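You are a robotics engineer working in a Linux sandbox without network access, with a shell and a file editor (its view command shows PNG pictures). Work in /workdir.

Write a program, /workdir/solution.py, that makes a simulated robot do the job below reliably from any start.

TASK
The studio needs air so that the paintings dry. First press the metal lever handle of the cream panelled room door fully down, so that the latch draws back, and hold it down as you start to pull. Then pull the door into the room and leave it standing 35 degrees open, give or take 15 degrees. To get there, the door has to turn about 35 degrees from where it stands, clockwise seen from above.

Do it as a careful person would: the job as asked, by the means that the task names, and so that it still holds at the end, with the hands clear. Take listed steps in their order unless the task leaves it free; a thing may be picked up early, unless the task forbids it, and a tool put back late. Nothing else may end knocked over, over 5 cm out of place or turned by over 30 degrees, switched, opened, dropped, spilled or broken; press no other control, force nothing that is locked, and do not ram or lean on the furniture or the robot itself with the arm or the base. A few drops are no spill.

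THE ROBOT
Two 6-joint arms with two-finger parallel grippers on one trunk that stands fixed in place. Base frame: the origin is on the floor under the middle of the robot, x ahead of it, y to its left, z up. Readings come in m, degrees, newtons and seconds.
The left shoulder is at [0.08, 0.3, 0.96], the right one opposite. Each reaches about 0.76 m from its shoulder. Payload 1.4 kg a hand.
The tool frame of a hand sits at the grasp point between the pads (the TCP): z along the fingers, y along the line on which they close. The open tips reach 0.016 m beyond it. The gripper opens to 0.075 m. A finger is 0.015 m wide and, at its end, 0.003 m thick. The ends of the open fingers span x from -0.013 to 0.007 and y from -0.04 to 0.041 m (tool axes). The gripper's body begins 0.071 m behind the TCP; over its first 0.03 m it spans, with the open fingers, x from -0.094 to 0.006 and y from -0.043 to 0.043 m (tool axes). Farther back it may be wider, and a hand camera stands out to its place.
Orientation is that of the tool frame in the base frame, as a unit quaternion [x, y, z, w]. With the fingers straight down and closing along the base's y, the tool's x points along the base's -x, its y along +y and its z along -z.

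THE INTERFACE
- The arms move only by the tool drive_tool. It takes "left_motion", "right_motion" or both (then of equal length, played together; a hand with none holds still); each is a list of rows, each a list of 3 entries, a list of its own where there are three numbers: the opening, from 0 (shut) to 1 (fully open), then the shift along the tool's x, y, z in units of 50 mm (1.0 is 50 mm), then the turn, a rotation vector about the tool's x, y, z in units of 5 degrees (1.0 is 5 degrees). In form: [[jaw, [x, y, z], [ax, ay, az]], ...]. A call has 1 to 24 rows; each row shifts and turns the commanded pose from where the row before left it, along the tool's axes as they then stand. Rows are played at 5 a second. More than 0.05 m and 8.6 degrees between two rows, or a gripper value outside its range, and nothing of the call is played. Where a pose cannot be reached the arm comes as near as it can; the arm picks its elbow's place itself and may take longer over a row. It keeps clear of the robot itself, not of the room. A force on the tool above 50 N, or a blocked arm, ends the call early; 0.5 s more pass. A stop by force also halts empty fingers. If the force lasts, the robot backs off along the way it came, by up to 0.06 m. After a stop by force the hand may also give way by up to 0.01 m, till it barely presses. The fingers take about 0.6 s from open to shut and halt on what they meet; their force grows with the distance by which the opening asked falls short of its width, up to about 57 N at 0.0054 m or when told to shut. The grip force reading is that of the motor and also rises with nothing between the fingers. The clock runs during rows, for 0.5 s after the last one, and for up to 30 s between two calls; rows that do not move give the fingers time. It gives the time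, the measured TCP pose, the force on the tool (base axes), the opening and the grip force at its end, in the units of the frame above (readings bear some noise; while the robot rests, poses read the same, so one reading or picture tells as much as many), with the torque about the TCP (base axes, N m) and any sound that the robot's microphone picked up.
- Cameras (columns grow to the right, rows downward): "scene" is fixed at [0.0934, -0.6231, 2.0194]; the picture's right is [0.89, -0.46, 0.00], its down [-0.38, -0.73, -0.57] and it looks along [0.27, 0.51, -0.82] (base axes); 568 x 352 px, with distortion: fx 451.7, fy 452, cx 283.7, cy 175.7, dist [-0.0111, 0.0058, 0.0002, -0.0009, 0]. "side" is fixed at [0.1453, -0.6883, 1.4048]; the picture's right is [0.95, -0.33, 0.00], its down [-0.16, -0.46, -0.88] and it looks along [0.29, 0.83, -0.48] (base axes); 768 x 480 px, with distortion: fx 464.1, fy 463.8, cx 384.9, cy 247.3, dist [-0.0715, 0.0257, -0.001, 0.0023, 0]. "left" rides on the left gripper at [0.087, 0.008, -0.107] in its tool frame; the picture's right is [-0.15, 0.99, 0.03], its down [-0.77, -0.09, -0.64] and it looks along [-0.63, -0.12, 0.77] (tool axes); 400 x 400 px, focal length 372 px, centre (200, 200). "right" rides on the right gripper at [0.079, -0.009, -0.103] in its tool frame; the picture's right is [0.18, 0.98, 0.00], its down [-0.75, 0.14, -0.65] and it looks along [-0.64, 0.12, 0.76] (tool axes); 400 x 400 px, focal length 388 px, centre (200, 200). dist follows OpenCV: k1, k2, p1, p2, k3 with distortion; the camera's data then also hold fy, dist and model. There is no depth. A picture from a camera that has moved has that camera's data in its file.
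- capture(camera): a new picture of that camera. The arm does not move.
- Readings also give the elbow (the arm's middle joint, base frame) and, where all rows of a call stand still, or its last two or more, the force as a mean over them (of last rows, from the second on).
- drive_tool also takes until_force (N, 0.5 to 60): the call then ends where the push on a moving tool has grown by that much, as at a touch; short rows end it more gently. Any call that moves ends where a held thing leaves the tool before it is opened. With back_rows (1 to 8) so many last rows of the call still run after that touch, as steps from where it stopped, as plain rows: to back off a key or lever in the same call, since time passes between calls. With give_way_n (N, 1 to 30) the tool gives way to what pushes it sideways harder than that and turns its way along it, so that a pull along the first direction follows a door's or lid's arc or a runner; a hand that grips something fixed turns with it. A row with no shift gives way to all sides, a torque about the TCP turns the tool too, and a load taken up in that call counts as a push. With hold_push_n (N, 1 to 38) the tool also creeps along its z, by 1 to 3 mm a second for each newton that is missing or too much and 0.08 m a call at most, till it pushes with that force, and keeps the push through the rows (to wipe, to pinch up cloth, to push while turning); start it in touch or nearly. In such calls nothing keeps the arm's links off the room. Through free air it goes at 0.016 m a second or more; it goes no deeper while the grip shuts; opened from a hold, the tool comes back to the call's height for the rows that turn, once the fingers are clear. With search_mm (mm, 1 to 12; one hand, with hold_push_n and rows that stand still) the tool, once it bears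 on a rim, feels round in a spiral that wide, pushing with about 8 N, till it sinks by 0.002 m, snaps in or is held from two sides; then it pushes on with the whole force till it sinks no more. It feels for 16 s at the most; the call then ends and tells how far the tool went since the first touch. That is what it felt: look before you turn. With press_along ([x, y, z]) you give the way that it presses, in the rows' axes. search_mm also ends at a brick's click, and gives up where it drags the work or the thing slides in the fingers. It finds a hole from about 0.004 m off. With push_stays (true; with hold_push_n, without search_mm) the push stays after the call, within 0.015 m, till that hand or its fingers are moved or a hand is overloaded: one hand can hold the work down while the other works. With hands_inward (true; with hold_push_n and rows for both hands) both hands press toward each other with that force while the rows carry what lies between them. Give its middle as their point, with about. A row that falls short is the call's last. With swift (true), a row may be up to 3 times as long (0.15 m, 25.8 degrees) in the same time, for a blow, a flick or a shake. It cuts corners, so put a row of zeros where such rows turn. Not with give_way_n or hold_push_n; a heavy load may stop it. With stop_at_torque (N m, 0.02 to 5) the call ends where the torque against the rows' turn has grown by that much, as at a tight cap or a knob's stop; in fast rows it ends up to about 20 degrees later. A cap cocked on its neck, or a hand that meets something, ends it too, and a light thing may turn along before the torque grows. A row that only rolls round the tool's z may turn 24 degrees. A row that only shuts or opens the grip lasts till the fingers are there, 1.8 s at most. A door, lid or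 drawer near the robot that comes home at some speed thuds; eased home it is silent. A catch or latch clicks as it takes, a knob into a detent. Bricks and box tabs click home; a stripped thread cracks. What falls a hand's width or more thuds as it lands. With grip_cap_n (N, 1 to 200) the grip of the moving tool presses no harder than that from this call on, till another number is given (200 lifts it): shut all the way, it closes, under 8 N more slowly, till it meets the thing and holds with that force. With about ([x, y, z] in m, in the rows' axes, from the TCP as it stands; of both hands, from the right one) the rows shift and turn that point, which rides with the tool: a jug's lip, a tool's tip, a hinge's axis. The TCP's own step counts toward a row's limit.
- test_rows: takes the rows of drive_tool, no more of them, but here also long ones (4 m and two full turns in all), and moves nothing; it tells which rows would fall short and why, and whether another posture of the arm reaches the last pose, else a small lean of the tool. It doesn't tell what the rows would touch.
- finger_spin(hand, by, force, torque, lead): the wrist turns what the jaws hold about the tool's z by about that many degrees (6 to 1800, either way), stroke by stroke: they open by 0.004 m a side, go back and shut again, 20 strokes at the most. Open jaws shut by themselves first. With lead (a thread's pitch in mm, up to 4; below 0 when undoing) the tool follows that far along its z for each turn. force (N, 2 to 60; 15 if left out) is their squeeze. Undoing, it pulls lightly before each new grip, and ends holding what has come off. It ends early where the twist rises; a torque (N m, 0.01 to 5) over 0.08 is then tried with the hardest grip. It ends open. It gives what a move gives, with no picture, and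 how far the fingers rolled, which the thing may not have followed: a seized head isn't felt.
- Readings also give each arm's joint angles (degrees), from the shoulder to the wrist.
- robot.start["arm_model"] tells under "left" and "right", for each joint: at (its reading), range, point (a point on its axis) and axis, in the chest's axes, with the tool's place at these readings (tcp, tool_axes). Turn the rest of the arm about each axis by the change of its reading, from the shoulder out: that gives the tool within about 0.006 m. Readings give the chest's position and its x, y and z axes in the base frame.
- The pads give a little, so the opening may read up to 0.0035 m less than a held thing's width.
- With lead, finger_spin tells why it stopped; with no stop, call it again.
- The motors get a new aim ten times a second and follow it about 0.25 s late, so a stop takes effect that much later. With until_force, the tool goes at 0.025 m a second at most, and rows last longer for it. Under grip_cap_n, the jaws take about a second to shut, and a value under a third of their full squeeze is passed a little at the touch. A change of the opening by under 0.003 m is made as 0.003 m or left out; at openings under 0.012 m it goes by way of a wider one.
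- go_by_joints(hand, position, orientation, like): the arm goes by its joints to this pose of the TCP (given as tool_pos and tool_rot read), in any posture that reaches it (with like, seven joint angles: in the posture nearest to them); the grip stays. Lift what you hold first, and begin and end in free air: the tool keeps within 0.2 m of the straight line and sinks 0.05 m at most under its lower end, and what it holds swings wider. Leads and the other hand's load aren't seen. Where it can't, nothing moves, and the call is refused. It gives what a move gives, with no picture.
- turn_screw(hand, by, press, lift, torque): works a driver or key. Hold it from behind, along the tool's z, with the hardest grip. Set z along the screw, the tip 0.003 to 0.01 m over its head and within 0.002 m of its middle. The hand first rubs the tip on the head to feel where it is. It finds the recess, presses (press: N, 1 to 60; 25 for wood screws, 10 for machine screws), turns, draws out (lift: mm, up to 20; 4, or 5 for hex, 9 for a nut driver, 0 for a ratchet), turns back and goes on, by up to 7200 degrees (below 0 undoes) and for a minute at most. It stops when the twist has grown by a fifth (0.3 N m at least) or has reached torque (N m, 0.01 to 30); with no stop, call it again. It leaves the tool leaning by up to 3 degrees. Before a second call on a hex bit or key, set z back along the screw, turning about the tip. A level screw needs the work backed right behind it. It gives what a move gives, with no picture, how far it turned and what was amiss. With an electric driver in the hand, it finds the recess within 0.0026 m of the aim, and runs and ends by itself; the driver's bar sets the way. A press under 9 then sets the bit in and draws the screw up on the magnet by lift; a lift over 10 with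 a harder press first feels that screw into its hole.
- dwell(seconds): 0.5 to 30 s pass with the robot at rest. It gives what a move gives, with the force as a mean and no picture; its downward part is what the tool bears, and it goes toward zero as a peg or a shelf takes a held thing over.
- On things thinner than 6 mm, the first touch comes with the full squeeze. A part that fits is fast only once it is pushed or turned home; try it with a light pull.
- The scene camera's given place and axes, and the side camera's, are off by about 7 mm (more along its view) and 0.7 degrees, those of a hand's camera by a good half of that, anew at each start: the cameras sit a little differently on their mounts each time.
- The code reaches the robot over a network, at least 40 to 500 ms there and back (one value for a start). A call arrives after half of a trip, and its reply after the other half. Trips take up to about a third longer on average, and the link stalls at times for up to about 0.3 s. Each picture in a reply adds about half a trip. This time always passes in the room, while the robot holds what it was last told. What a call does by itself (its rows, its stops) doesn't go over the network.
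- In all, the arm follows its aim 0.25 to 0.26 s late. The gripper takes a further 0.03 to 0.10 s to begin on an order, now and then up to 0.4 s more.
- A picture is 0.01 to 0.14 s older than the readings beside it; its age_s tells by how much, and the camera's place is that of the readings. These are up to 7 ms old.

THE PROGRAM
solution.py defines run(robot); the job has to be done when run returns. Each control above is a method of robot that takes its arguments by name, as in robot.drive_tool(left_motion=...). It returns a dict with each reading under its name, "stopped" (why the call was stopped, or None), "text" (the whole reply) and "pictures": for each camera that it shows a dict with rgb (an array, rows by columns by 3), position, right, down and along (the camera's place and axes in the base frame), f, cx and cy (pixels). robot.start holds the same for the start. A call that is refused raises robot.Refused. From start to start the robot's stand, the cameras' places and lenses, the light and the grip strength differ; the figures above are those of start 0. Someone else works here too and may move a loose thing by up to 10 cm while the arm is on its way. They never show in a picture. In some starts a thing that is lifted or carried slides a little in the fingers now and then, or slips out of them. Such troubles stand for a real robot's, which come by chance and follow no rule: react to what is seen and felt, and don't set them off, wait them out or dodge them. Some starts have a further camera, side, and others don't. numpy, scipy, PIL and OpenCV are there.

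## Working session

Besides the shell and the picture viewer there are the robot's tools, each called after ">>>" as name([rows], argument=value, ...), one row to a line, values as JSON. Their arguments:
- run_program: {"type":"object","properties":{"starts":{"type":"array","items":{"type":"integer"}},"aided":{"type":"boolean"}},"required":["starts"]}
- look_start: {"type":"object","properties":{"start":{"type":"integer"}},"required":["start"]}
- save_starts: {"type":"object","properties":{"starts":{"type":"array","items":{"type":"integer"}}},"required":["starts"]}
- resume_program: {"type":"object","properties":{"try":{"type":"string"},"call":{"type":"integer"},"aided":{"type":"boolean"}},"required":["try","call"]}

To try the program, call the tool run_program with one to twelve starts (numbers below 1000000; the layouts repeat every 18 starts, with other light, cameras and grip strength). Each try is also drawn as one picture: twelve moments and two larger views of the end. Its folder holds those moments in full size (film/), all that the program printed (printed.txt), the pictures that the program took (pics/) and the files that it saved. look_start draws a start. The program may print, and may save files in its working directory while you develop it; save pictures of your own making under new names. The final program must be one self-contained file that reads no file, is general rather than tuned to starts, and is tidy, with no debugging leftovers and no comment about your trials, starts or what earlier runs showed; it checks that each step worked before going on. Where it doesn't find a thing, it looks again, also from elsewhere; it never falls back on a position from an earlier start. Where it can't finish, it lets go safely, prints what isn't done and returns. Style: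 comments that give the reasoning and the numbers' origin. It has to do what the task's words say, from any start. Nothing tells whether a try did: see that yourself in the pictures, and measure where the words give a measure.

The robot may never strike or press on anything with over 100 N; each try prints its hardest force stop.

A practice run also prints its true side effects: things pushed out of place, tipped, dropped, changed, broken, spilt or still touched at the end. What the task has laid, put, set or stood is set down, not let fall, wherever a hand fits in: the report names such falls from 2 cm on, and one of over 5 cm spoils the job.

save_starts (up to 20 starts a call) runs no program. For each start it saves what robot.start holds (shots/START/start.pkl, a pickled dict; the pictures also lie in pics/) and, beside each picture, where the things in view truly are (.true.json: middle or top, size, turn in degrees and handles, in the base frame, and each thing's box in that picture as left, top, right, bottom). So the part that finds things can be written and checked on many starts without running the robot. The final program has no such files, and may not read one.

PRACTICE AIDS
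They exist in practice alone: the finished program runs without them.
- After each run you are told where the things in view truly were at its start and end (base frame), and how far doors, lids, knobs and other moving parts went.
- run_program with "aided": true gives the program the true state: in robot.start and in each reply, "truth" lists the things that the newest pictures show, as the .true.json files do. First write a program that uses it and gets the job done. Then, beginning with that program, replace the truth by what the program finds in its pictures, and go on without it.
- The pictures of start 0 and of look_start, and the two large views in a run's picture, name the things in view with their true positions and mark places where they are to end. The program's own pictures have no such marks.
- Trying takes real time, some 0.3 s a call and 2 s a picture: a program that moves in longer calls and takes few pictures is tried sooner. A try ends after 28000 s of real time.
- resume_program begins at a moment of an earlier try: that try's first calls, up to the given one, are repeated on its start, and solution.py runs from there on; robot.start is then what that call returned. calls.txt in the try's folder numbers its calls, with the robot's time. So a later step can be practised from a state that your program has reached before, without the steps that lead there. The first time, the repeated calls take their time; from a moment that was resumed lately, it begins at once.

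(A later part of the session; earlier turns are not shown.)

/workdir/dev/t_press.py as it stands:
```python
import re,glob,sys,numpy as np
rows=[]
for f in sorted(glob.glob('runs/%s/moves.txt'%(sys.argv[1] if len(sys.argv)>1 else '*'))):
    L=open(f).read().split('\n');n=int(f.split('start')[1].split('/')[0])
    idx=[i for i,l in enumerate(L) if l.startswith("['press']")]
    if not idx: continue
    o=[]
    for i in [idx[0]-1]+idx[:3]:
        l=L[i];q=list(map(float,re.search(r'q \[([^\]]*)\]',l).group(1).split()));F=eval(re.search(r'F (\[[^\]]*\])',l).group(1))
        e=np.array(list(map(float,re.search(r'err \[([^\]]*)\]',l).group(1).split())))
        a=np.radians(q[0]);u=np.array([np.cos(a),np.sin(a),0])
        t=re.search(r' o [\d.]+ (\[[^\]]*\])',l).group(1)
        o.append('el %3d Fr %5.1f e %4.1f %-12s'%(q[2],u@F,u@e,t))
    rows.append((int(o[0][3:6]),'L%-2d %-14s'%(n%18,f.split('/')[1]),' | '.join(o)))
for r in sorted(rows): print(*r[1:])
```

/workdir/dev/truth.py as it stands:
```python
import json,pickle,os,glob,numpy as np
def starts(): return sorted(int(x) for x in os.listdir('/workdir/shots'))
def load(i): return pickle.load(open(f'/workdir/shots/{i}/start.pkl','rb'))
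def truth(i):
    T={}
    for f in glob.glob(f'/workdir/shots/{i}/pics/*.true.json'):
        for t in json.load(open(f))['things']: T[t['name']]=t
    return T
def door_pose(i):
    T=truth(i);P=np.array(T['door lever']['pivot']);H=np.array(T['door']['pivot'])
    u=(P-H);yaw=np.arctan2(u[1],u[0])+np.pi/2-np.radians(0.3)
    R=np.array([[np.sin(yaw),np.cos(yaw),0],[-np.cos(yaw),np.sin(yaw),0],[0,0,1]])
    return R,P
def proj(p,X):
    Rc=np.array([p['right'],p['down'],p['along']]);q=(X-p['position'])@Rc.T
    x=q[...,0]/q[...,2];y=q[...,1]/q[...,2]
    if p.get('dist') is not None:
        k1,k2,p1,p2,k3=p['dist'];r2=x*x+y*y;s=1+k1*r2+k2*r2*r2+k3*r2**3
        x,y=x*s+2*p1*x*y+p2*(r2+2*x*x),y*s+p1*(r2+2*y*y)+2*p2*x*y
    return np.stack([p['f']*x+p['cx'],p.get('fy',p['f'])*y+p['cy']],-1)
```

>>> run_program(starts=[2005,2006,2014,2015,2016,2017,2023,2024,2032,2034,2035,1016], aided=true)

```text
start 2005: the program ran to its end; ended at 66 s after 22 calls; force stops 0; side effects: none; picture: runs/015_start2005/film.png
truly, at the start (base frame, m): door lever middle [0.837, -0.035, 1.023], turned to -0.0 degrees (shut 0.0, open 40.0); door middle [0.816, 0.253, 1.002], turned to 0.0 degrees (shut 0.0, open 100.0)
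truly, at the end (base frame, m): door lever middle [0.443, 0.042, 1.023], turned to -0.0 degrees (shut 0.0, open 40.0); door middle [0.588, 0.291, 1.002], turned to 34.3 degrees (shut 0.0, open 100.0)
truly, parts that move: door lever turns from 0 (shut) to 40 (open) degrees: -0 at the start, -0 to 40 on the way, -0 at the end; door turns from 0 (shut) to 100 (open) degrees: 0 at the start, 0 to 34.3 on the way, 34.3 at the end
  find: share 0.80 [ 821.8  -70.4 1025.7] [-85.4]
  find: share 0.68 [ 821.6  -72.7 1027.5] [-86.2]
  plan left [30.0, 6.0, 0.007, 0.4, 35.0] 0.8s
  plan left [30.0, 6.0, 0.007, 0.4, 35.0] 0.8s
  see: tcp [-122.  -163.1   11.1] vs expected [12.3 -0.6 -8.3] [-0.6  0.8 -1.8] share 0.7
  plan left [30.0, 6.0, -0.003, 0.4, 35.0] 1.5s
  see: tcp [-114.3 -102.5    9.2] vs expected [-0.7 -1.4  1.3] [-0.4  0.4 -0. ] share 0.65
  plan left [30.0, 6.0, -0.003, 0.4, 35.0] 1.5s
  see: tcp [-93.6 -64.    6.6] vs expected [ 1.4  0.3 -1.8] [-0.2  0.4 -0.1] share 0.65
  plan left [30.0, 6.0, -0.003, 0.4, 35.0] 1.6s
  see: tcp [-88.3 -62.3  -1.4] vs expected [-1.4  0.1  2.8] [ 0.8 -0.4  0.3] share 0.72
  state [ 0. 40. 12.] felt lever 37.7 door 0.0 true [40.0, -0.0] o 0.016
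  state [ 0. 40. 18.] felt lever 37.3 door 0.0 true [40.0, -0.0] o 0.0176
  see: tcp [-63.2 -60.7 -56.7] vs expected [-1.2 -6.3  4.4] [-0.3 -0.8  0.7] share 0.72
  SEEN lever 41.2 true [40.0, -0.0]
  state [ 2. 40. 18.] felt lever 37.4 door 1.9 true [40.0, 1.8] o 0.0176
  state [10. 40. 18.] felt lever 38.9 door 9.8 true [40.0, 9.5] o 0.018
  state [10.  0.  0.] felt lever 2.7 door 10.0 true [2.2, 9.8] o 0.0156
  state [35.  0.  0.] felt lever 1.4 door 34.8 true [-0.0, 34.3] o 0.0156
  see: tcp [-120.8 -157.6   18.5] vs expected [  2.6   0.5 -10. ] [-1.  -0.4  0. ] share 0.74
Done: the door stands 34 degrees open and the hands are clear.

start 2006: the program ran to its end; ended at 73 s after 22 calls; force stops 0; side effects: none; picture: runs/015_start2006/film.png
truly, at the start (base frame, m): door lever middle [0.8, 0.121, 1.024], turned to -0.0 degrees (shut 0.0, open 40.0); door middle [0.58, 0.308, 1.002], turned to 0.0 degrees (shut 0.0, open 100.0)
truly, at the end (base frame, m): door lever middle [0.473, -0.106, 1.024], turned to -0.0 degrees (shut 0.0, open 40.0); door middle [0.395, 0.172, 1.002], turned to 34.0 degrees (shut 0.0, open 100.0)
truly, parts that move: door lever turns from 0 (shut) to 40 (open) degrees: -0 at the start, -0 to 40 on the way, -0 at the end; door turns from 0 (shut) to 100 (open) degrees: 0 at the start, 0 to 34 on the way, 34 at the end
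  find: share 0.71 [ 818.9   72.7 1030.3] [-40.3]
  find: share 0.71 [ 813.5   83.5 1022. ] [-40.]
  plan right [25.0, 3.0, 0.005, 0.8, 35.0] 1.0s
  plan right [25.0, 3.0, 0.005, 0.8, 35.0] 0.9s
  see: tcp [ -88.9 -171.4   -0.3] vs expected [ -7.3  -7.7 -10.3] [ 2.4  1.2 -3.3] share 0.72
  plan right [25.0, 6.0, -0.001, 0.8, 35.0] 1.3s
  see: tcp [-110.1 -100.4    5.7] vs expected [ 2.1 -4.   4.3] [-0.3  0.5 -1.7] share 0.71
  plan right [20.0, 3.0, 0.001, 0.6, 35.0] 1.2s
  see: tcp [-94.6 -59.8   2.6] vs expected [ 2.1 -0.5 -2.6] [-0.   1.   0.6] share 0.68
  plan right [20.0, 3.0, -0.001, 0.6, 35.0] 1.3s
  see: tcp [-93.2 -59.2  -1.2] vs expected [0.7 0.1 0.1] [ 0.4  0.1 -0.2] share 0.71
  state [ 0. 40. 12.] felt lever 38.1 door -0.0 true [40.0, -0.0] o 0.0159
  state [ 0. 40. 18.] felt lever 38.0 door -0.1 true [40.0, -0.0] o 0.0175
  see: tcp [-70.2 -56.7 -60.4] vs expected [-2.6 -4.3  4.3] [-1.5  0.3  0.6] share 0.74
  SEEN lever 40.0 true [40.0, -0.0]
  state [ 2. 40. 18.] felt lever 38.0 door 1.8 true [40.0, 1.7] o 0.0181
  state [10. 40. 18.] felt lever 40.0 door 9.7 true [40.0, 9.3] o 0.0186
  state [10.  0.  0.] felt lever 1.5 door 9.9 true [0.6, 9.6] o 0.0157
  state [35.  0.  0.] felt lever 3.2 door 34.6 true [0.6, 34.0] o 0.0159
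  see: tcp [-103.4 -155.7   13.5] vs expected [ 6.8  7.6 -5.9] [-0.7 -1.9 -1.2] share 0.74
Done: the door stands 34 degrees open and the hands are clear.

start 2014: the program ran to its end; ended at 73 s after 22 calls; force stops 0; side effects: none; picture: runs/015_start2014/film.png
truly, at the start (base frame, m): door lever middle [0.818, 0.091, 1.029], turned to -0.0 degrees (shut 0.0, open 40.0); door middle [0.615, 0.296, 1.007], turned to 0.0 degrees (shut 0.0, open 100.0)
truly, at the end (base frame, m): door lever middle [0.47, -0.108, 1.029], turned to -0.0 degrees (shut 0.0, open 40.0); door middle [0.417, 0.176, 1.007], turned to 34.3 degrees (shut 0.0, open 100.0)
truly, parts that move: door lever turns from 0 (shut) to 40 (open) degrees: -0 at the start, -0 to 40 on the way, -0 at the end; door turns from 0 (shut) to 100 (open) degrees: 0 at the start, 0 to 34.3 on the way, 34.3 at the end
  find: share 0.77 [ 829.5   58.2 1037.7] [-44.7]
  find: share 0.70 [ 854.4   31.3 1027. ] [-45.8]
  plan right [25.0, 3.0, 0.001, 1.0, 35.0] 1.2s
  plan right [25.0, 3.0, 0.001, 1.0, 35.0] 1.2s
  see: tcp [-101.9 -162.6   21.7] vs expected [ 3.4 13.  -4.4] [-0.5  2.5  3.3] share 0.67
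  plan right [20.0, 3.0, -0.003, 0.8, 35.0] 1.4s
  see: tcp [-107.6 -104.9    6.7] vs expected [1.8 0.1 1.5] [0.1 0.5 0.2] share 0.65
  plan right [20.0, 3.0, -0.001, 0.8, 35.0] 1.2s
  see: tcp [-92.2 -58.7   8.1] vs expected [ 2.2 -0.4  0.1] [-0.2  0.4  0.2] share 0.63
  plan right [20.0, 3.0, -0.001, 0.8, 35.0] 1.5s
  see: tcp [-91.  -58.2   3.6] vs expected [ 0.2 -0.   0.8] [ 0.2  0.  -0.1] share 0.62
  state [ 0. 40. 12.] felt lever 38.8 door 0.0 true [40.0, 0.1] o 0.0163
  state [ 0. 40. 18.] felt lever 38.8 door -0.0 true [40.0, 0.0] o 0.0179
  see: tcp [-70.8 -54.9 -55.9] vs expected [ 3.2 -0.8  2.5] [-1.1 -2.1  0.4] share 0.65
  SEEN lever 39.9 true [40.0, 0.0]
  state [ 2. 40. 18.] felt lever 39.6 door 2.0 true [40.0, 2.0] o 0.0182
  state [10. 40. 18.] felt lever 40.5 door 10.0 true [40.0, 9.7] o 0.0182
  state [10.  0.  0.] felt lever 1.2 door 9.9 true [-0.0, 9.7] o 0.0157
  state [35.  0.  0.] felt lever 2.2 door 34.8 true [-0.0, 34.3] o 0.0157
  see: tcp [ -86.7 -156.1   25. ] vs expected [ 0.9  6.2 -8.9] [ 0.4 -1.4  0.7] share 0.71
Done: the door stands 34 degrees open and the hands are clear.

start 2015: the program ran to its end; ended at 74 s after 22 calls; force stops 0; side effects: none; picture: runs/015_start2015/film.png
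truly, at the start (base frame, m): door lever middle [0.791, 0.128, 1.017], turned to -0.0 degrees (shut 0.0, open 40.0); door middle [0.576, 0.32, 0.995], turned to 0.0 degrees (shut 0.0, open 100.0)
truly, at the end (base frame, m): door lever middle [0.453, -0.092, 1.017], turned to -0.0 degrees (shut 0.0, open 40.0); door middle [0.384, 0.188, 0.995], turned to 34.5 degrees (shut 0.0, open 100.0)
truly, parts that move: door lever turns from 0 (shut) to 40 (open) degrees: -0 at the start, -0 to 40 on the way, -0 at the end; door turns from 0 (shut) to 100 (open) degrees: 0 at the start, 0 to 34.5 on the way, 34.5 at the end
  find: share 0.75 [ 806.7   94.  1009.7] [-41.4]
  find: share 0.36 [ 783.3   71.3 1027.5] [-37.5]
  plan right [20.0, 3.0, 0.005, 0.8, 35.0] 0.9s
  plan right [20.0, 3.0, 0.005, 0.8, 35.0] 0.8s
  see: tcp [ -89.8 -148.2   -3.7] vs expected [ 3.3 -8.9 12.8] [ 1.2  0.2 -1.6] share 0.71
  plan right [25.0, 6.0, 0.015, 0.8, 35.0] 0.2s
  see: tcp [-107.  -107.    -5.6] vs expected [-2.2 -2.6 -1.1] [ 0.   0.2 -1. ] share 0.7
  plan right [25.0, 6.0, 0.013, 0.8, 35.0] 0.3s
  see: tcp [-88.6 -47.1   4.9] vs expected [ 3.4  0.4 -1. ] [-0.2  0.7  0.4] share 0.66
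  plan right [25.0, 6.0, 0.013, 0.8, 35.0] 0.4s
  see: tcp [-86.6 -45.6   2.8] vs expected [1.3 0.7 0.6] [ 0.3 -0.3 -0.2] share 0.7
  state [ 0. 40. 12.] felt lever 39.9 door 0.0 true [40.0, 0.0] o 0.016
  state [ 0. 40. 18.] felt lever 40.4 door 0.0 true [40.0, 0.1] o 0.0164
  see: tcp [-64.8 -41.3 -52.7] vs expected [-4.1 -0.3  7. ] [ 0.5 -0.3  0.6] share 0.72
  SEEN lever 40.2 true [40.0, 0.1]
  state [ 2. 40. 18.] felt lever 40.1 door 1.8 true [40.0, 1.9] o 0.0164
  state [10. 40. 18.] felt lever 41.4 door 9.8 true [40.0, 9.8] o 0.0175
  state [10.  0.  0.] felt lever 4.0 door 10.0 true [3.7, 10.0] o 0.0152
  state [35.  0.  0.] felt lever 1.7 door 34.7 true [0.4, 34.5] o 0.0152
  see: tcp [ -85.  -138.8   24.1] vs expected [-8.   4.4 -4.2] [-0.5 -1.4 -0.3] share 0.75
Done: the door stands 34 degrees open and the hands are clear.

start 2016: the program ran to its end; ended at 68 s after 23 calls; force stops 0; side effects: none; picture: runs/015_start2016/film.png
truly, at the start (base frame, m): door lever middle [0.805, 0.114, 1.024], turned to -0.0 degrees (shut 0.0, open 40.0); door middle [0.594, 0.311, 1.002], turned to 0.0 degrees (shut 0.0, open 100.0)
truly, at the end (base frame, m): door lever middle [0.466, -0.097, 1.024], turned to -0.0 degrees (shut 0.0, open 40.0); door middle [0.402, 0.184, 1.002], turned to 34.1 degrees (shut 0.0, open 100.0)
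truly, parts that move: door lever turns from 0 (shut) to 40 (open) degrees: -0 at the start, -0 to 40 on the way, -0 at the end; door turns from 0 (shut) to 100 (open) degrees: 0 at the start, 0 to 34.1 on the way, 34.1 at the end
  find: share 0.74 [ 817.1   81.3 1029.6] [-42.7]
  find: share 0.70 [ 817.8   67.5 1026.7] [-43.]
  plan right [25.0, 3.0, 0.003, 0.8, 35.0] 1.1s
  plan right [25.0, 3.0, 0.003, 0.8, 35.0] 1.0s
  see: tcp [-113.6 -161.    13.8] vs expected [15.2  7.5 -3. ] [-1.2 -0.7  0.8] share 0.76
  plan right [25.0, 3.0, -0.003, 0.8, 35.0] 1.3s
  see: tcp [-111.5 -105.2    8.4] vs expected [ 1.4  0.5 -0.5] [-0.3 -0.   0.5] share 0.71
  plan right [25.0, 3.0, -0.005, 0.8, 35.0] 1.9s
  see: tcp [-97.1 -63.5  10.9] vs expected [ 2.3 -0.3 -1.5] [-0.   1.   0.4] share 0.69
  plan right [25.0, 3.0, -0.005, 0.8, 35.0] 2.0s
  see: tcp [-92.  -64.   -5.9] vs expected [-1.4 -1.4  1. ] [ 0.3  0.2 -0.4] share 0.7
  state [ 0. 40. 12.] felt lever 38.2 door -0.1 true [37.6, 0.0] o 0.0164
  state [ 0. 40. 18.] felt lever 39.7 door -0.1 true [40.0, 0.1] o 0.0172
  state [ 0. 40. 24.] felt lever 39.1 door -0.2 true [40.0, -0.0] o 0.0187
  see: tcp [-63.8 -59.9 -61.5] vs expected [-4.8 -4.7  7.9] [ 2.3 -2.   0.7] share 0.71
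  SEEN lever 41.0 true [40.0, -0.0]
  state [ 2. 40. 24.] felt lever 40.3 door 1.8 true [40.0, 1.9] o 0.0188
  state [10. 40. 24.] felt lever 40.7 door 9.7 true [40.0, 9.6] o 0.0195
  state [10.  0.  0.] felt lever 1.5 door 9.9 true [-0.0, 9.6] o 0.0157
  state [35.  0.  0.] felt lever 2.6 door 34.8 true [-0.0, 34.1] o 0.0157
  see: tcp [ -86.1 -162.3   21.2] vs expected [-1.1  5.8 -9.6] [ 0.  -2.3  1.2] share 0.73
Done: the door stands 34 degrees open and the hands are clear.

start 2017: the program ran to its end; ended at 65 s after 22 calls; force stops 0; side effects: none; picture: runs/015_start2017/film.png
truly, at the start (base frame, m): door lever middle [0.828, 0.073, 1.014], turned to -0.0 degrees (shut 0.0, open 40.0); door middle [0.632, 0.286, 0.992], turned to 0.0 degrees (shut 0.0, open 100.0)
truly, at the end (base frame, m): door lever middle [0.476, -0.112, 1.014], turned to -0.0 degrees (shut 0.0, open 40.0); door middle [0.432, 0.174, 0.992], turned to 34.0 degrees (shut 0.0, open 100.0)
truly, parts that move: door lever turns from 0 (shut) to 40 (open) degrees: -0 at the start, -0 to 40 on the way, -0 at the end; door turns from 0 (shut) to 100 (open) degrees: 0 at the start, 0 to 34 on the way, 34 at the end
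  find: share 0.65 [ 851.5   27.5 1013.7] [-48.]
  find: share 0.69 [ 841.9   28.  1011.1] [-47.4]
  plan right [20.0, 3.0, 0.001, 0.8, 35.0] 1.2s
  plan right [20.0, 3.0, 0.001, 0.8, 35.0] 1.2s
  see: tcp [ -78.9 -152.3  -12. ] vs expected [ -6.7 -21.6   8.7] [ 2.7 -1.3  1.1] share 0.7
  plan right [20.0, 3.0, 0.009, 0.8, 35.0] 0.6s
  see: tcp [-108.9 -104.4    9.5] vs expected [ 2. -0.  2.] [ 1.  -0.2 -0.9] share 0.67
  plan right [20.0, 3.0, 0.011, 0.8, 35.0] 0.4s
  see: tcp [-87.7 -54.5   2.2] vs expected [-2.8 -5.  -5.6] [0.4 0.2 0.5] share 0.71
  plan right [20.0, 3.0, 0.005, 0.8, 35.0] 0.8s
  see: tcp [-87.4 -53.1  -0.7] vs expected [-1.1 -0.5  0.8] [ 0.7 -0.8 -0.3] share 0.74
  state [ 0. 40. 12.] felt lever 39.7 door -0.0 true [40.0, -0.0] o 0.0159
  state [ 0. 40. 18.] felt lever 40.0 door -0.0 true [40.0, -0.0] o 0.0165
  see: tcp [-63.1 -47.7 -55.3] vs expected [-3.6 -2.   7.6] [1.3 2.4 0.4] share 0.76
  SEEN lever 40.6 true [40.0, -0.0]
  state [ 2. 40. 18.] felt lever 43.7 door 2.0 true [40.0, 1.3] o 0.0165
  state [10. 40. 18.] felt lever 45.4 door 9.6 true [40.0, 8.9] o 0.0173
  state [10.  0.  0.] felt lever 3.7 door 9.8 true [-0.0, 9.2] o 0.0159
  state [35.  0.  0.] felt lever 3.6 door 34.6 true [0.0, 34.0] o 0.0157
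  see: tcp [ -78.4 -150.5   16.1] vs expected [-0.1  6.2 -7.4] [-2.4 -0.6 -2.3] share 0.73
Done: the door stands 34 degrees open and the hands are clear.

start 2023: the program ran to its end; ended at 70 s after 22 calls; force stops 0; side effects: none; picture: runs/015_start2023/film.png
truly, at the start (base frame, m): door lever middle [0.837, -0.035, 1.023], turned to -0.0 degrees (shut 0.0, open 40.0); door middle [0.816, 0.253, 1.002], turned to 0.0 degrees (shut 0.0, open 100.0)
truly, at the end (base frame, m): door lever middle [0.437, 0.045, 1.023], turned to -0.0 degrees (shut 0.0, open 40.0); door middle [0.584, 0.293, 1.002], turned to 34.9 degrees (shut 0.0, open 100.0)
truly, parts that move: door lever turns from 0 (shut) to 40 (open) degrees: -0 at the start, -0 to 40 on the way, -0 at the end; door turns from 0 (shut) to 100 (open) degrees: 0 at the start, 0 to 34.9 on the way, 34.9 at the end
  find: share 0.67 [ 808.9  -77.6 1017.3] [-86.4]
  find: share 0.52 [ 830.1  -71.9 1021.2] [-85.6]
  plan left [30.0, 6.0, 0.013, 0.4, 35.0] 0.3s
  plan left [30.0, 6.0, 0.013, 0.4, 35.0] 0.3s
  see: tcp [-115.3 -171.8    5.4] vs expected [  4.6  -7.2 -14.6] [-1.  -0.6 -2. ] share 0.74
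  plan left [30.0, 6.0, 0.001, 0.4, 35.0] 1.2s
  see: tcp [-111.  -102.9    8.8] vs expected [-3.4 -1.8  2. ] [-0.3  0.2 -0. ] share 0.69
  plan left [30.0, 6.0, 0.001, 0.4, 35.0] 1.1s
  see: tcp [-89.5 -60.2   6.8] vs expected [-0.7  0.2 -1.9] [-0.   0.8  0.4] share 0.68
  plan left [30.0, 6.0, 0.001, 0.4, 35.0] 1.2s
  see: tcp [-86.6 -55.7   1.5] vs expected [0.1 0.4 2.5] [ 0.6 -0.6 -0.1] share 0.74
  state [ 0. 40. 12.] felt lever 39.0 door 0.0 true [40.0, 0.1] o 0.0162
  state [ 0. 40. 18.] felt lever 39.6 door -0.1 true [40.0, 0.0] o 0.0174
  see: tcp [-65.4 -52.9 -53.7] vs expected [-1.  -0.9  4.2] [ 0.9 -0.   0.5] share 0.77
  SEEN lever 40.0 true [40.0, 0.0]
  state [ 2. 40. 18.] felt lever 39.6 door 2.0 true [40.0, 2.1] o 0.0177
  state [10. 40. 18.] felt lever 42.3 door 9.9 true [40.0, 9.9] o 0.018
  state [10.  0.  0.] felt lever 1.9 door 10.0 true [0.9, 10.0] o 0.0157
  state [35.  0.  0.] felt lever 1.7 door 34.9 true [-0.0, 34.9] o 0.0157
  see: tcp [-121.2 -145.4   19.9] vs expected [ 6.   1.2 -8.2] [-1.   0.6  0.1] share 0.73
Done: the door stands 34 degrees open and the hands are clear.

start 2024: the program ran to its end; ended at 73 s after 22 calls; force stops 0; side effects: none; picture: runs/015_start2024/film.png
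truly, at the start (base frame, m): door lever middle [0.8, 0.121, 1.024], turned to -0.0 degrees (shut 0.0, open 40.0); door middle [0.58, 0.308, 1.002], turned to 0.0 degrees (shut 0.0, open 100.0)
truly, at the end (base frame, m): door lever middle [0.465, -0.108, 1.024], turned to -0.0 degrees (shut 0.0, open 40.0); door middle [0.39, 0.171, 1.002], turned to 34.7 degrees (shut 0.0, open 100.0)
truly, parts that move: door lever turns from 0 (shut) to 40 (open) degrees: -0 at the start, -0 to 40 on the way, -0 at the end; door turns from 0 (shut) to 100 (open) degrees: 0 at the start, 0 to 34.7 on the way, 34.7 at the end
  find: share 0.74 [ 818.2   69.7 1037.4] [-40.2]
  find: share 0.66 [ 817.7   92.5 1018.8] [-39.5]
  plan right [25.0, 3.0, 0.007, 0.8, 35.0] 0.8s
  plan right [25.0, 3.0, 0.007, 0.8, 35.0] 0.8s
  see: tcp [ -80.1 -162.     8.1] vs expected [-17.3   0.2  -0.7] [ 2.3  1.5 -2.7] share 0.7
  plan right [25.0, 6.0, 0.011, 0.8, 35.0] 0.4s
  see: tcp [-104.6 -106.7    4.8] vs expected [-4.7 -5.7  1.7] [-0.7  1.2 -1.7] share 0.6
  plan right [20.0, 3.0, 0.011, 0.8, 35.0] 0.4s
  see: tcp [-93.9 -48.2   5.8] vs expected [ 3.9 -0.4 -1.3] [-0.1  0.7  0.5] share 0.65
  plan right [20.0, 3.0, 0.009, 0.8, 35.0] 0.8s
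  see: tcp [-90.4 -48.4  -2.4] vs expected [ 0.3 -0.6  0.5] [ 0.  -0.  -0.1] share 0.66
  state [ 0. 40. 12.] felt lever 42.2 door -0.0 true [39.9, 0.0] o 0.016
  state [ 0. 40. 18.] felt lever 42.1 door -0.1 true [40.0, 0.0] o 0.018
  see: tcp [-67.  -42.7 -58.1] vs expected [-7.5  2.4  8.6] [-0.5 -0.7  0.1] share 0.67
  SEEN lever 39.7 true [40.0, 0.0]
  state [ 2. 40. 18.] felt lever 42.7 door 1.9 true [40.0, 1.8] o 0.0182
  state [10. 40. 18.] felt lever 43.8 door 9.7 true [40.0, 9.5] o 0.0191
  ! ['ease_up'] heard: thud
  state [10.  0.  0.] felt lever 1.0 door 9.8 true [-0.0, 9.7] o 0.0157
  state [35.  0.  0.] felt lever 2.0 door 34.8 true [-0.0, 34.7] o 0.0157
  see: tcp [ -93.  -140.8   13.7] vs expected [ 3.2  7.7 -2.5] [ 0.3 -1.6 -0.7] share 0.7
Done: the door stands 35 degrees open and the hands are clear.

start 2032: the program ran to its end; ended at 67 s after 22 calls; force stops 0; side effects: none; picture: runs/015_start2032/film.png
truly, at the start (base frame, m): door lever middle [0.818, 0.091, 1.029], turned to -0.0 degrees (shut 0.0, open 40.0); door middle [0.615, 0.296, 1.007], turned to 0.0 degrees (shut 0.0, open 100.0)
truly, at the end (base frame, m): door lever middle [0.467, -0.109, 1.029], turned to -0.0 degrees (shut 0.0, open 40.0); door middle [0.415, 0.175, 1.007], turned to 34.5 degrees (shut 0.0, open 100.0)
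truly, parts that move: door lever turns from 0 (shut) to 40 (open) degrees: -0 at the start, -0 to 40 on the way, -0 at the end; door turns from 0 (shut) to 100 (open) degrees: 0 at the start, 0 to 34.5 on the way, 34.5 at the end
  find: share 0.76 [ 832.1   55.2 1024. ] [-44.8]
  find: share 0.63 [ 838.3   54.8 1026. ] [-44.9]
  plan right [25.0, 3.0, 0.001, 1.0, 35.0] 1.3s
  plan right [25.0, 3.0, 0.001, 1.0, 35.0] 1.1s
  see: tcp [ -97.  -163.4   -1.4] vs expected [ 0.9 -6.3 -2.9] [0.2 2.2 3.8] share 0.67
  plan right [20.0, 3.0, -0.003, 0.8, 35.0] 1.3s
  see: tcp [-107.1 -104.2    6.5] vs expected [ 1.1 -1.1  2.7] [-0.3  0.2 -0. ] share 0.65
  plan right [20.0, 3.0, -0.001, 0.8, 35.0] 1.4s
  see: tcp [-93.5 -60.7   5.6] vs expected [ 1.7 -0.1 -0.8] [-0.2  0.6  0.4] share 0.69
  plan right [20.0, 3.0, -0.001, 0.8, 35.0] 1.5s
  see: tcp [-88.8 -59.9  -2.8] vs expected [-1.2 -0.9  1.4] [ 0.2  0.2 -0.3] share 0.66
  state [ 0. 40. 12.] felt lever 40.3 door 0.0 true [40.0, 0.1] o 0.0157
  state [ 0. 40. 18.] felt lever 40.8 door 0.0 true [40.0, 0.1] o 0.0165
  see: tcp [-65.  -51.9 -58. ] vs expected [-1.3  1.   8.9] [ 0.5 -2.9  0.5] share 0.73
  SEEN lever 40.1 true [40.0, 0.1]
  state [ 2. 40. 18.] felt lever 40.5 door 1.9 true [40.0, 1.9] o 0.0168
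  state [10. 40. 18.] felt lever 42.9 door 9.6 true [40.0, 9.5] o 0.0171
  ! ['ease_up'] heard: thud
  state [10.  0.  0.] felt lever 1.3 door 9.9 true [-0.0, 9.8] o 0.0157
  state [35.  0.  0.] felt lever 2.3 door 34.8 true [-0.0, 34.5] o 0.0157
  see: tcp [ -84.8 -156.7   24.6] vs expected [ 2.2  7.1 -6. ] [ 0.5 -1.2  0.7] share 0.7
Done: the door stands 34 degrees open and the hands are clear.

start 2034: the program ran to its end; ended at 67 s after 22 calls; force stops 0; side effects: none; picture: runs/015_start2034/film.png
truly, at the start (base frame, m): door lever middle [0.805, 0.114, 1.024], turned to -0.0 degrees (shut 0.0, open 40.0); door middle [0.594, 0.311, 1.002], turned to 0.0 degrees (shut 0.0, open 100.0)
truly, at the end (base frame, m): door lever middle [0.457, -0.099, 1.024], turned to -0.0 degrees (shut 0.0, open 40.0); door middle [0.397, 0.183, 1.002], turned to 34.9 degrees (shut 0.0, open 100.0)
truly, parts that move: door lever turns from 0 (shut) to 40 (open) degrees: -0 at the start, -0 to 40 on the way, -0 at the end; door turns from 0 (shut) to 100 (open) degrees: 0 at the start, 0 to 34.9 on the way, 34.9 at the end
  find: share 0.76 [ 821.5   78.3 1017.3] [-42.8]
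  find: share 0.70 [ 812.6   77.7 1023.2] [-42.6]
  plan right [20.0, 3.0, -0.001, 0.8, 35.0] 1.3s
  plan right [20.0, 3.0, -0.001, 0.8, 35.0] 1.4s
  see: tcp [ -92.4 -156.9    7.3] vs expected [3.8 1.4 3. ] [-1.2 -1.5  0.1] share 0.78
  plan right [25.0, 3.0, 0.001, 0.8, 35.0] 1.1s
  see: tcp [-110.3 -109.5    7.1] vs expected [-2.   0.5 -3.5] [-0.5  0.5  0.7] share 0.72
  plan right [25.0, 3.0, -0.001, 0.8, 35.0] 1.1s
  see: tcp [-92.6 -60.5  11.7] vs expected [ 1.2 -1.5 -1.1] [-0.2  1.1  0.4] share 0.69
  plan right [25.0, 3.0, -0.003, 0.8, 35.0] 1.6s
  see: tcp [-88.  -61.5   1.1] vs expected [-2.   0.1  0.6] [ 0.3  0.  -0.3] share 0.7
  state [ 0. 40. 12.] felt lever 43.1 door 0.1 true [40.0, 0.2] o 0.016
  state [ 0. 40. 18.] felt lever 43.0 door 0.1 true [40.0, 0.3] o 0.017
  see: tcp [-68.4 -55.4 -54.9] vs expected [-0.2  6.1  5.7] [ 2.3 -3.   0.3] share 0.71
  SEEN lever 39.2 true [40.0, 0.3]
  state [ 2. 40. 18.] felt lever 43.1 door 2.0 true [40.0, 2.2] o 0.0173
  state [10. 40. 18.] felt lever 44.6 door 9.9 true [40.0, 10.0] o 0.0177
  state [10.  0.  0.] felt lever 1.3 door 10.0 true [-0.0, 9.9] o 0.0156
  state [35.  0.  0.] felt lever 2.5 door 34.9 true [-0.0, 34.9] o 0.0156
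  see: tcp [ -81.8 -151.3   27. ] vs expected [-1.3  6.4 -1.4] [ 0.3 -1.7  1.3] share 0.82
Done: the door stands 35 degrees open and the hands are clear.

start 2035: the program ran to its end; ended at 71 s after 22 calls; force stops 0; side effects: none; picture: runs/015_start2035/film.png
truly, at the start (base frame, m): door lever middle [0.828, 0.073, 1.014], turned to -0.0 degrees (shut 0.0, open 40.0); door middle [0.632, 0.286, 0.992], turned to 0.0 degrees (shut 0.0, open 100.0)
truly, at the end (base frame, m): door lever middle [0.475, -0.112, 1.014], turned to -0.0 degrees (shut 0.0, open 40.0); door middle [0.431, 0.174, 0.992], turned to 34.1 degrees (shut 0.0, open 100.0)
truly, parts that move: door lever turns from 0 (shut) to 40 (open) degrees: -0 at the start, -0 to 40 on the way, -0 at the end; door turns from 0 (shut) to 100 (open) degrees: 0 at the start, 0 to 34.1 on the way, 34.1 at the end
  find: share 0.68 [ 836.3   44.7 1012.9] [-47.]
  find: share 0.68 [ 829.8   35.9 1012.6] [-47.1]
  plan right [20.0, 3.0, 0.007, 0.8, 35.0] 0.7s
  plan right [20.0, 3.0, 0.007, 0.8, 35.0] 0.8s
  see: tcp [ -91.8 -160.6  -13. ] vs expected [  6.9 -18.5   0.8] [ 2.7 -0.6  1.1] share 0.72
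  plan right [20.0, 3.0, 0.005, 0.8, 35.0] 1.0s
  see: tcp [-108.7 -103.7    9.8] vs expected [2.  1.  2.2] [ 0.9 -0.  -0.9] share 0.67
  plan right [25.0, 6.0, 0.009, 1.0, 35.0] 0.6s
  see: tcp [-86.9 -59.4   2.5] vs expected [-3.2 -6.2 -6.8] [ 0.4 -0.  -0.1] share 0.68
  plan right [20.0, 3.0, 0.001, 0.8, 35.0] 1.1s
  see: tcp [-92.4 -55.6  -0.5] vs expected [1.2 0.5 1.9] [ 0.6 -0.   0.2] share 0.71
  state [ 0. 40. 12.] felt lever 39.1 door -0.0 true [40.0, -0.0] o 0.0158
  state [ 0. 40. 18.] felt lever 39.1 door -0.0 true [40.0, -0.0] o 0.0161
  see: tcp [-67.3 -49.1 -58.6] vs expected [-3.4 -3.1  8.9] [1.5 1.7 0.6] share 0.76
  SEEN lever 40.6 true [40.0, -0.0]
  state [ 2. 40. 18.] felt lever 42.9 door 2.0 true [40.0, 1.3] o 0.0163
  state [10. 40. 18.] felt lever 44.6 door 9.8 true [40.0, 9.1] o 0.0172
  ! ['ease_up'] heard: thud
  state [10.  0.  0.] felt lever 3.2 door 9.9 true [-0.0, 9.3] o 0.0156
  state [35.  0.  0.] felt lever 3.8 door 34.7 true [0.2, 34.1] o 0.0154
  see: tcp [ -81.  -149.4   20.6] vs expected [-2.9  9.3 -4.7] [-1.4 -1.7 -1.7] share 0.73
Done: the door stands 34 degrees open and the hands are clear.

start 1016: the program ran to its end; ended at 70 s after 22 calls; force stops 0; side effects: none; picture: runs/015_start1016/film.png
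truly, at the start (base frame, m): door lever middle [0.8, 0.121, 1.024], turned to -0.0 degrees (shut 0.0, open 40.0); door middle [0.58, 0.308, 1.002], turned to 0.0 degrees (shut 0.0, open 100.0)
truly, at the end (base frame, m): door lever middle [0.472, -0.106, 1.024], turned to -0.0 degrees (shut 0.0, open 40.0); door middle [0.394, 0.172, 1.002], turned to 34.1 degrees (shut 0.0, open 100.0)
truly, parts that move: door lever turns from 0 (shut) to 40 (open) degrees: -0 at the start, -0 to 40 on the way, -0 at the end; door turns from 0 (shut) to 100 (open) degrees: 0 at the start, 0 to 34.1 on the way, 34.1 at the end
  find: share 0.74 [ 814.5   81.4 1042.2] [-40.3]
  find: share 0.64 [ 823.7   78.  1024.3] [-40.3]
  plan right [30.0, 3.0, 0.005, 1.0, 35.0] 1.0s
  plan right [30.0, 3.0, 0.005, 1.0, 35.0] 0.9s
  see: tcp [-107.6 -162.2   11.3] vs expected [-0.2  5.9 -3.1] [ 1.7  2.3 -4. ] share 0.74
  plan right [25.0, 6.0, 0.003, 0.8, 35.0] 1.1s
  see: tcp [-109.9 -102.3    7.8] vs expected [ 0.6 -1.1  2.9] [ 0.2  0.3 -1.1] share 0.71
  plan right [25.0, 6.0, 0.005, 0.8, 35.0] 0.9s
  see: tcp [-90.2 -54.4   3.2] vs expected [ 2.  -0.9 -2. ] [-0.1  1.   0.5] share 0.7
  plan right [20.0, 3.0, 0.003, 0.8, 35.0] 1.1s
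  see: tcp [-89.4 -55.    2. ] vs expected [-0.4  0.1  0.3] [ 0.5  0.4 -0.2] share 0.67
  state [ 0. 40. 12.] felt lever 38.6 door 0.1 true [40.0, 0.0] o 0.016
  state [ 0. 40. 18.] felt lever 37.7 door -0.0 true [40.0, 0.0] o 0.0167
  see: tcp [-69.1 -48.8 -55.6] vs expected [-1.  -3.3  7.7] [-1.  -1.3  0.2] share 0.74
  SEEN lever 39.6 true [40.0, 0.0]
  state [ 2. 40. 18.] felt lever 38.5 door 1.9 true [40.0, 1.7] o 0.0169
  state [10. 40. 18.] felt lever 40.4 door 9.7 true [40.0, 9.3] o 0.0176
  state [10.  0.  0.] felt lever 2.2 door 10.0 true [1.5, 9.7] o 0.0157
  state [35.  0.  0.] felt lever 2.3 door 34.8 true [0.0, 34.1] o 0.0158
  see: tcp [ -93.1 -153.6   14.3] vs expected [ 7.9  4.8 -8.5] [-0.9 -2.2 -0.9] share 0.75
Done: the door stands 34 degrees open and the hands are clear.
```

```bash
cd /workdir && python dev/t_press.py '015*'; cat dev/faults.py; cat dev/mkfault.py; ls shots | tr '\n' ' '
```

```text
L7  015_start2023  el  28 Fr  -3.9 e -1.4 [0.1, -0.0]  | el  33 Fr  -7.5 e  0.2 [40.0, 0.1]  | el  33 Fr  -8.5 e  1.1 [40.0, 0.0] 
L16 015_start2014  el  29 Fr   0.4 e -0.3 [-0.0, 0.0]  | el  31 Fr -10.4 e  0.1 [40.0, 0.1]  | el  30 Fr  -2.8 e  0.6 [40.0, 0.0] 
L16 015_start2032  el  30 Fr  -3.7 e -1.7 [-0.0, 0.0]  | el  35 Fr   5.2 e -0.6 [40.0, 0.1]  | el  35 Fr  -4.1 e -0.9 [40.0, 0.1] 
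L0  015_start2016  el  31 Fr  -6.9 e -2.2 [-0.0, 0.0]  | el  33 Fr  -0.6 e -0.3 [37.6, 0.0]  | el  33 Fr   0.1 e -0.4 [40.0, 0.1]  | el  31 Fr -12.1 e  0.4 [40.0, -0.0]
L0  015_start2034  el  31 Fr   2.5 e -0.1 [0.0, 0.0]   | el  33 Fr  -1.7 e -0.1 [40.0, 0.2]  | el  33 Fr   7.5 e -0.1 [40.0, 0.3] 
L7  015_start2005  el  31 Fr  -2.6 e -3.5 [0.1, 0.0]   | el  34 Fr -12.8 e  1.1 [40.0, -0.0] | el  34 Fr  -5.8 e  1.5 [40.0, -0.0]
L8  015_start2006  el  32 Fr  -0.3 e -1.4 [0.1, 0.0]   | el  32 Fr -18.7 e -1.7 [40.0, -0.0] | el  31 Fr  -8.7 e -1.6 [40.0, -0.0]
L1  015_start2017  el  33 Fr  -7.1 e -0.2 [-0.0, -0.0] | el  32 Fr  -0.2 e -0.3 [40.0, -0.0] | el  32 Fr  -7.4 e -0.4 [40.0, -0.0]
L1  015_start2035  el  33 Fr  -1.7 e -1.3 [-0.0, 0.0]  | el  33 Fr -17.4 e -0.5 [40.0, -0.0] | el  33 Fr  -6.1 e -0.8 [40.0, -0.0]
L8  015_start1016  el  33 Fr   4.2 e -0.3 [0.1, 0.0]   | el  34 Fr  -9.0 e -1.9 [40.0, 0.0]  | el  33 Fr   6.5 e -1.9 [40.0, 0.0] 
L17 015_start2015  el  35 Fr -11.2 e -0.9 [0.3, -0.0]  | el  38 Fr -11.5 e -0.7 [40.0, 0.0]  | el  37 Fr -17.5 e -0.8 [40.0, 0.1] 
L8  015_start2024  el  36 Fr -14.3 e -0.6 [-0.0, -0.0] | el  34 Fr  -9.9 e -0.9 [39.9, 0.0]  | el  34 Fr   7.3 e -0.9 [40.0, 0.0] 

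_run1 = run
def run(robot):
    global find_door, see_hand
    fault = FAULTS.get(round(float(robot.start['pictures']['scene']['position'][0]), 4))
    print('FAULT', fault)
    used = []
    def once(n=1):
        used.append(1); return len(used) <= n
    def slip(self):
        a = self.arm
        c = a.command; a.move([self.door @ self.hold.at(self.angle, 10 * self.pressing)], 0); a.move([a.command], 1); a.move([backed(a.command, 0.05), backed(c, .05)], 1); a.move([a.command] * 2, 0)
    if fault == 'shallow':
        p = Job.plan; Job.plan = lambda self, *a: p(self, *a)._replace(depth=-0.007)
    if fault == 'dip':
        p = Job.plan; Job.plan = lambda self, *a: p(self, *a)._replace(dip=14, slant=25, swivel=1.0)
    if fault in ('slip18', 'slip23', 'blindslip'):
        s = Job.swing
        def swing(self, goal):
            if once():
                s(self, 24 if fault == 'slip23' else 18); slip(self); self.carry([(self.angle + 5, 0, 0)])
            s(self, goal)
        Job.swing = swing
    if fault == 'slip3':
        u = Job.unlatch
        def unlatch(self, lead):
            if once():
                self.carry([(1, 40, lead), (2, 40, lead)], step=0.004); slip(self); self.carry([(8, 40, lead)])
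            u(self, lead)
        Job.unlatch = unlatch
    if fault in ('blind', 'blindslip', 'none'):
        f = find_door
        find_door = lambda v, e, t: (0, None, None) if t < 1 or fault == 'none' else f(v, e, t)
    if fault == 'look':
        h = see_hand
        def see_hand(*a):
            o = h(*a)
            return (o[0], 0) if once(2) else o
    if fault == 'latched':
        pr = Job.press
        def press(self):
            if once():
                self.carry([(1, 0, 0), (2, 0, 0)], step=0.004)
                if self.angle < 0.7: raise Setback('door does not follow')
                print('NOT NOTICED'); raise Setback('x')
            return pr(self)
        Job.press = press
    _run1(robot)
import sys;sys.path.insert(0,'dev')
from truth import *
F={round(float(load(int(a.split('=')[0]))['pictures']['scene']['position'][0]),4):a.split('=')[1] for a in sys.argv[1:]}
open('solution.py','w').write(open('dev/main.py').read()+open('dev/wrap.py').read()+'\nFAULTS=%r\n'%F+open('dev/faults.py').read());print(F)
0 1 10 11 12 13 14 15 16 17 18 19 2 20 21 22 23 24 25 26 27 28 29 3 30 31 32 33 34 35 4 43 46 5 6 7 8 9 
```

```bash
cd /workdir && python - <<'EOF'
s=open('dev/faults.py').read()
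s=s.replace("    if fault == 'latched':","""    if fault == 'nohand':
        h2 = see_hand
        def see_hand(*a):
            o = h2(*a)
            return (o[0], 0) if _sys._getframe(2).f_code.co_name == 'measure' else o
    if fault == 'latched':""")
open('dev/faults.py','w').write(s)
EOF
python dev/mkfault.py 19=slip18 25=slip23 29=slip3 32=blindslip 28=look 26=nohand 27=nohand 17=latched
```

```text
{0.257: 'slip18', 0.0712: 'slip23', 0.3596: 'slip3', 0.2002: 'blindslip', 0.2378: 'look', 0.1607: 'nohand', 0.5619: 'nohand', 0.2561: 'latched'}
```

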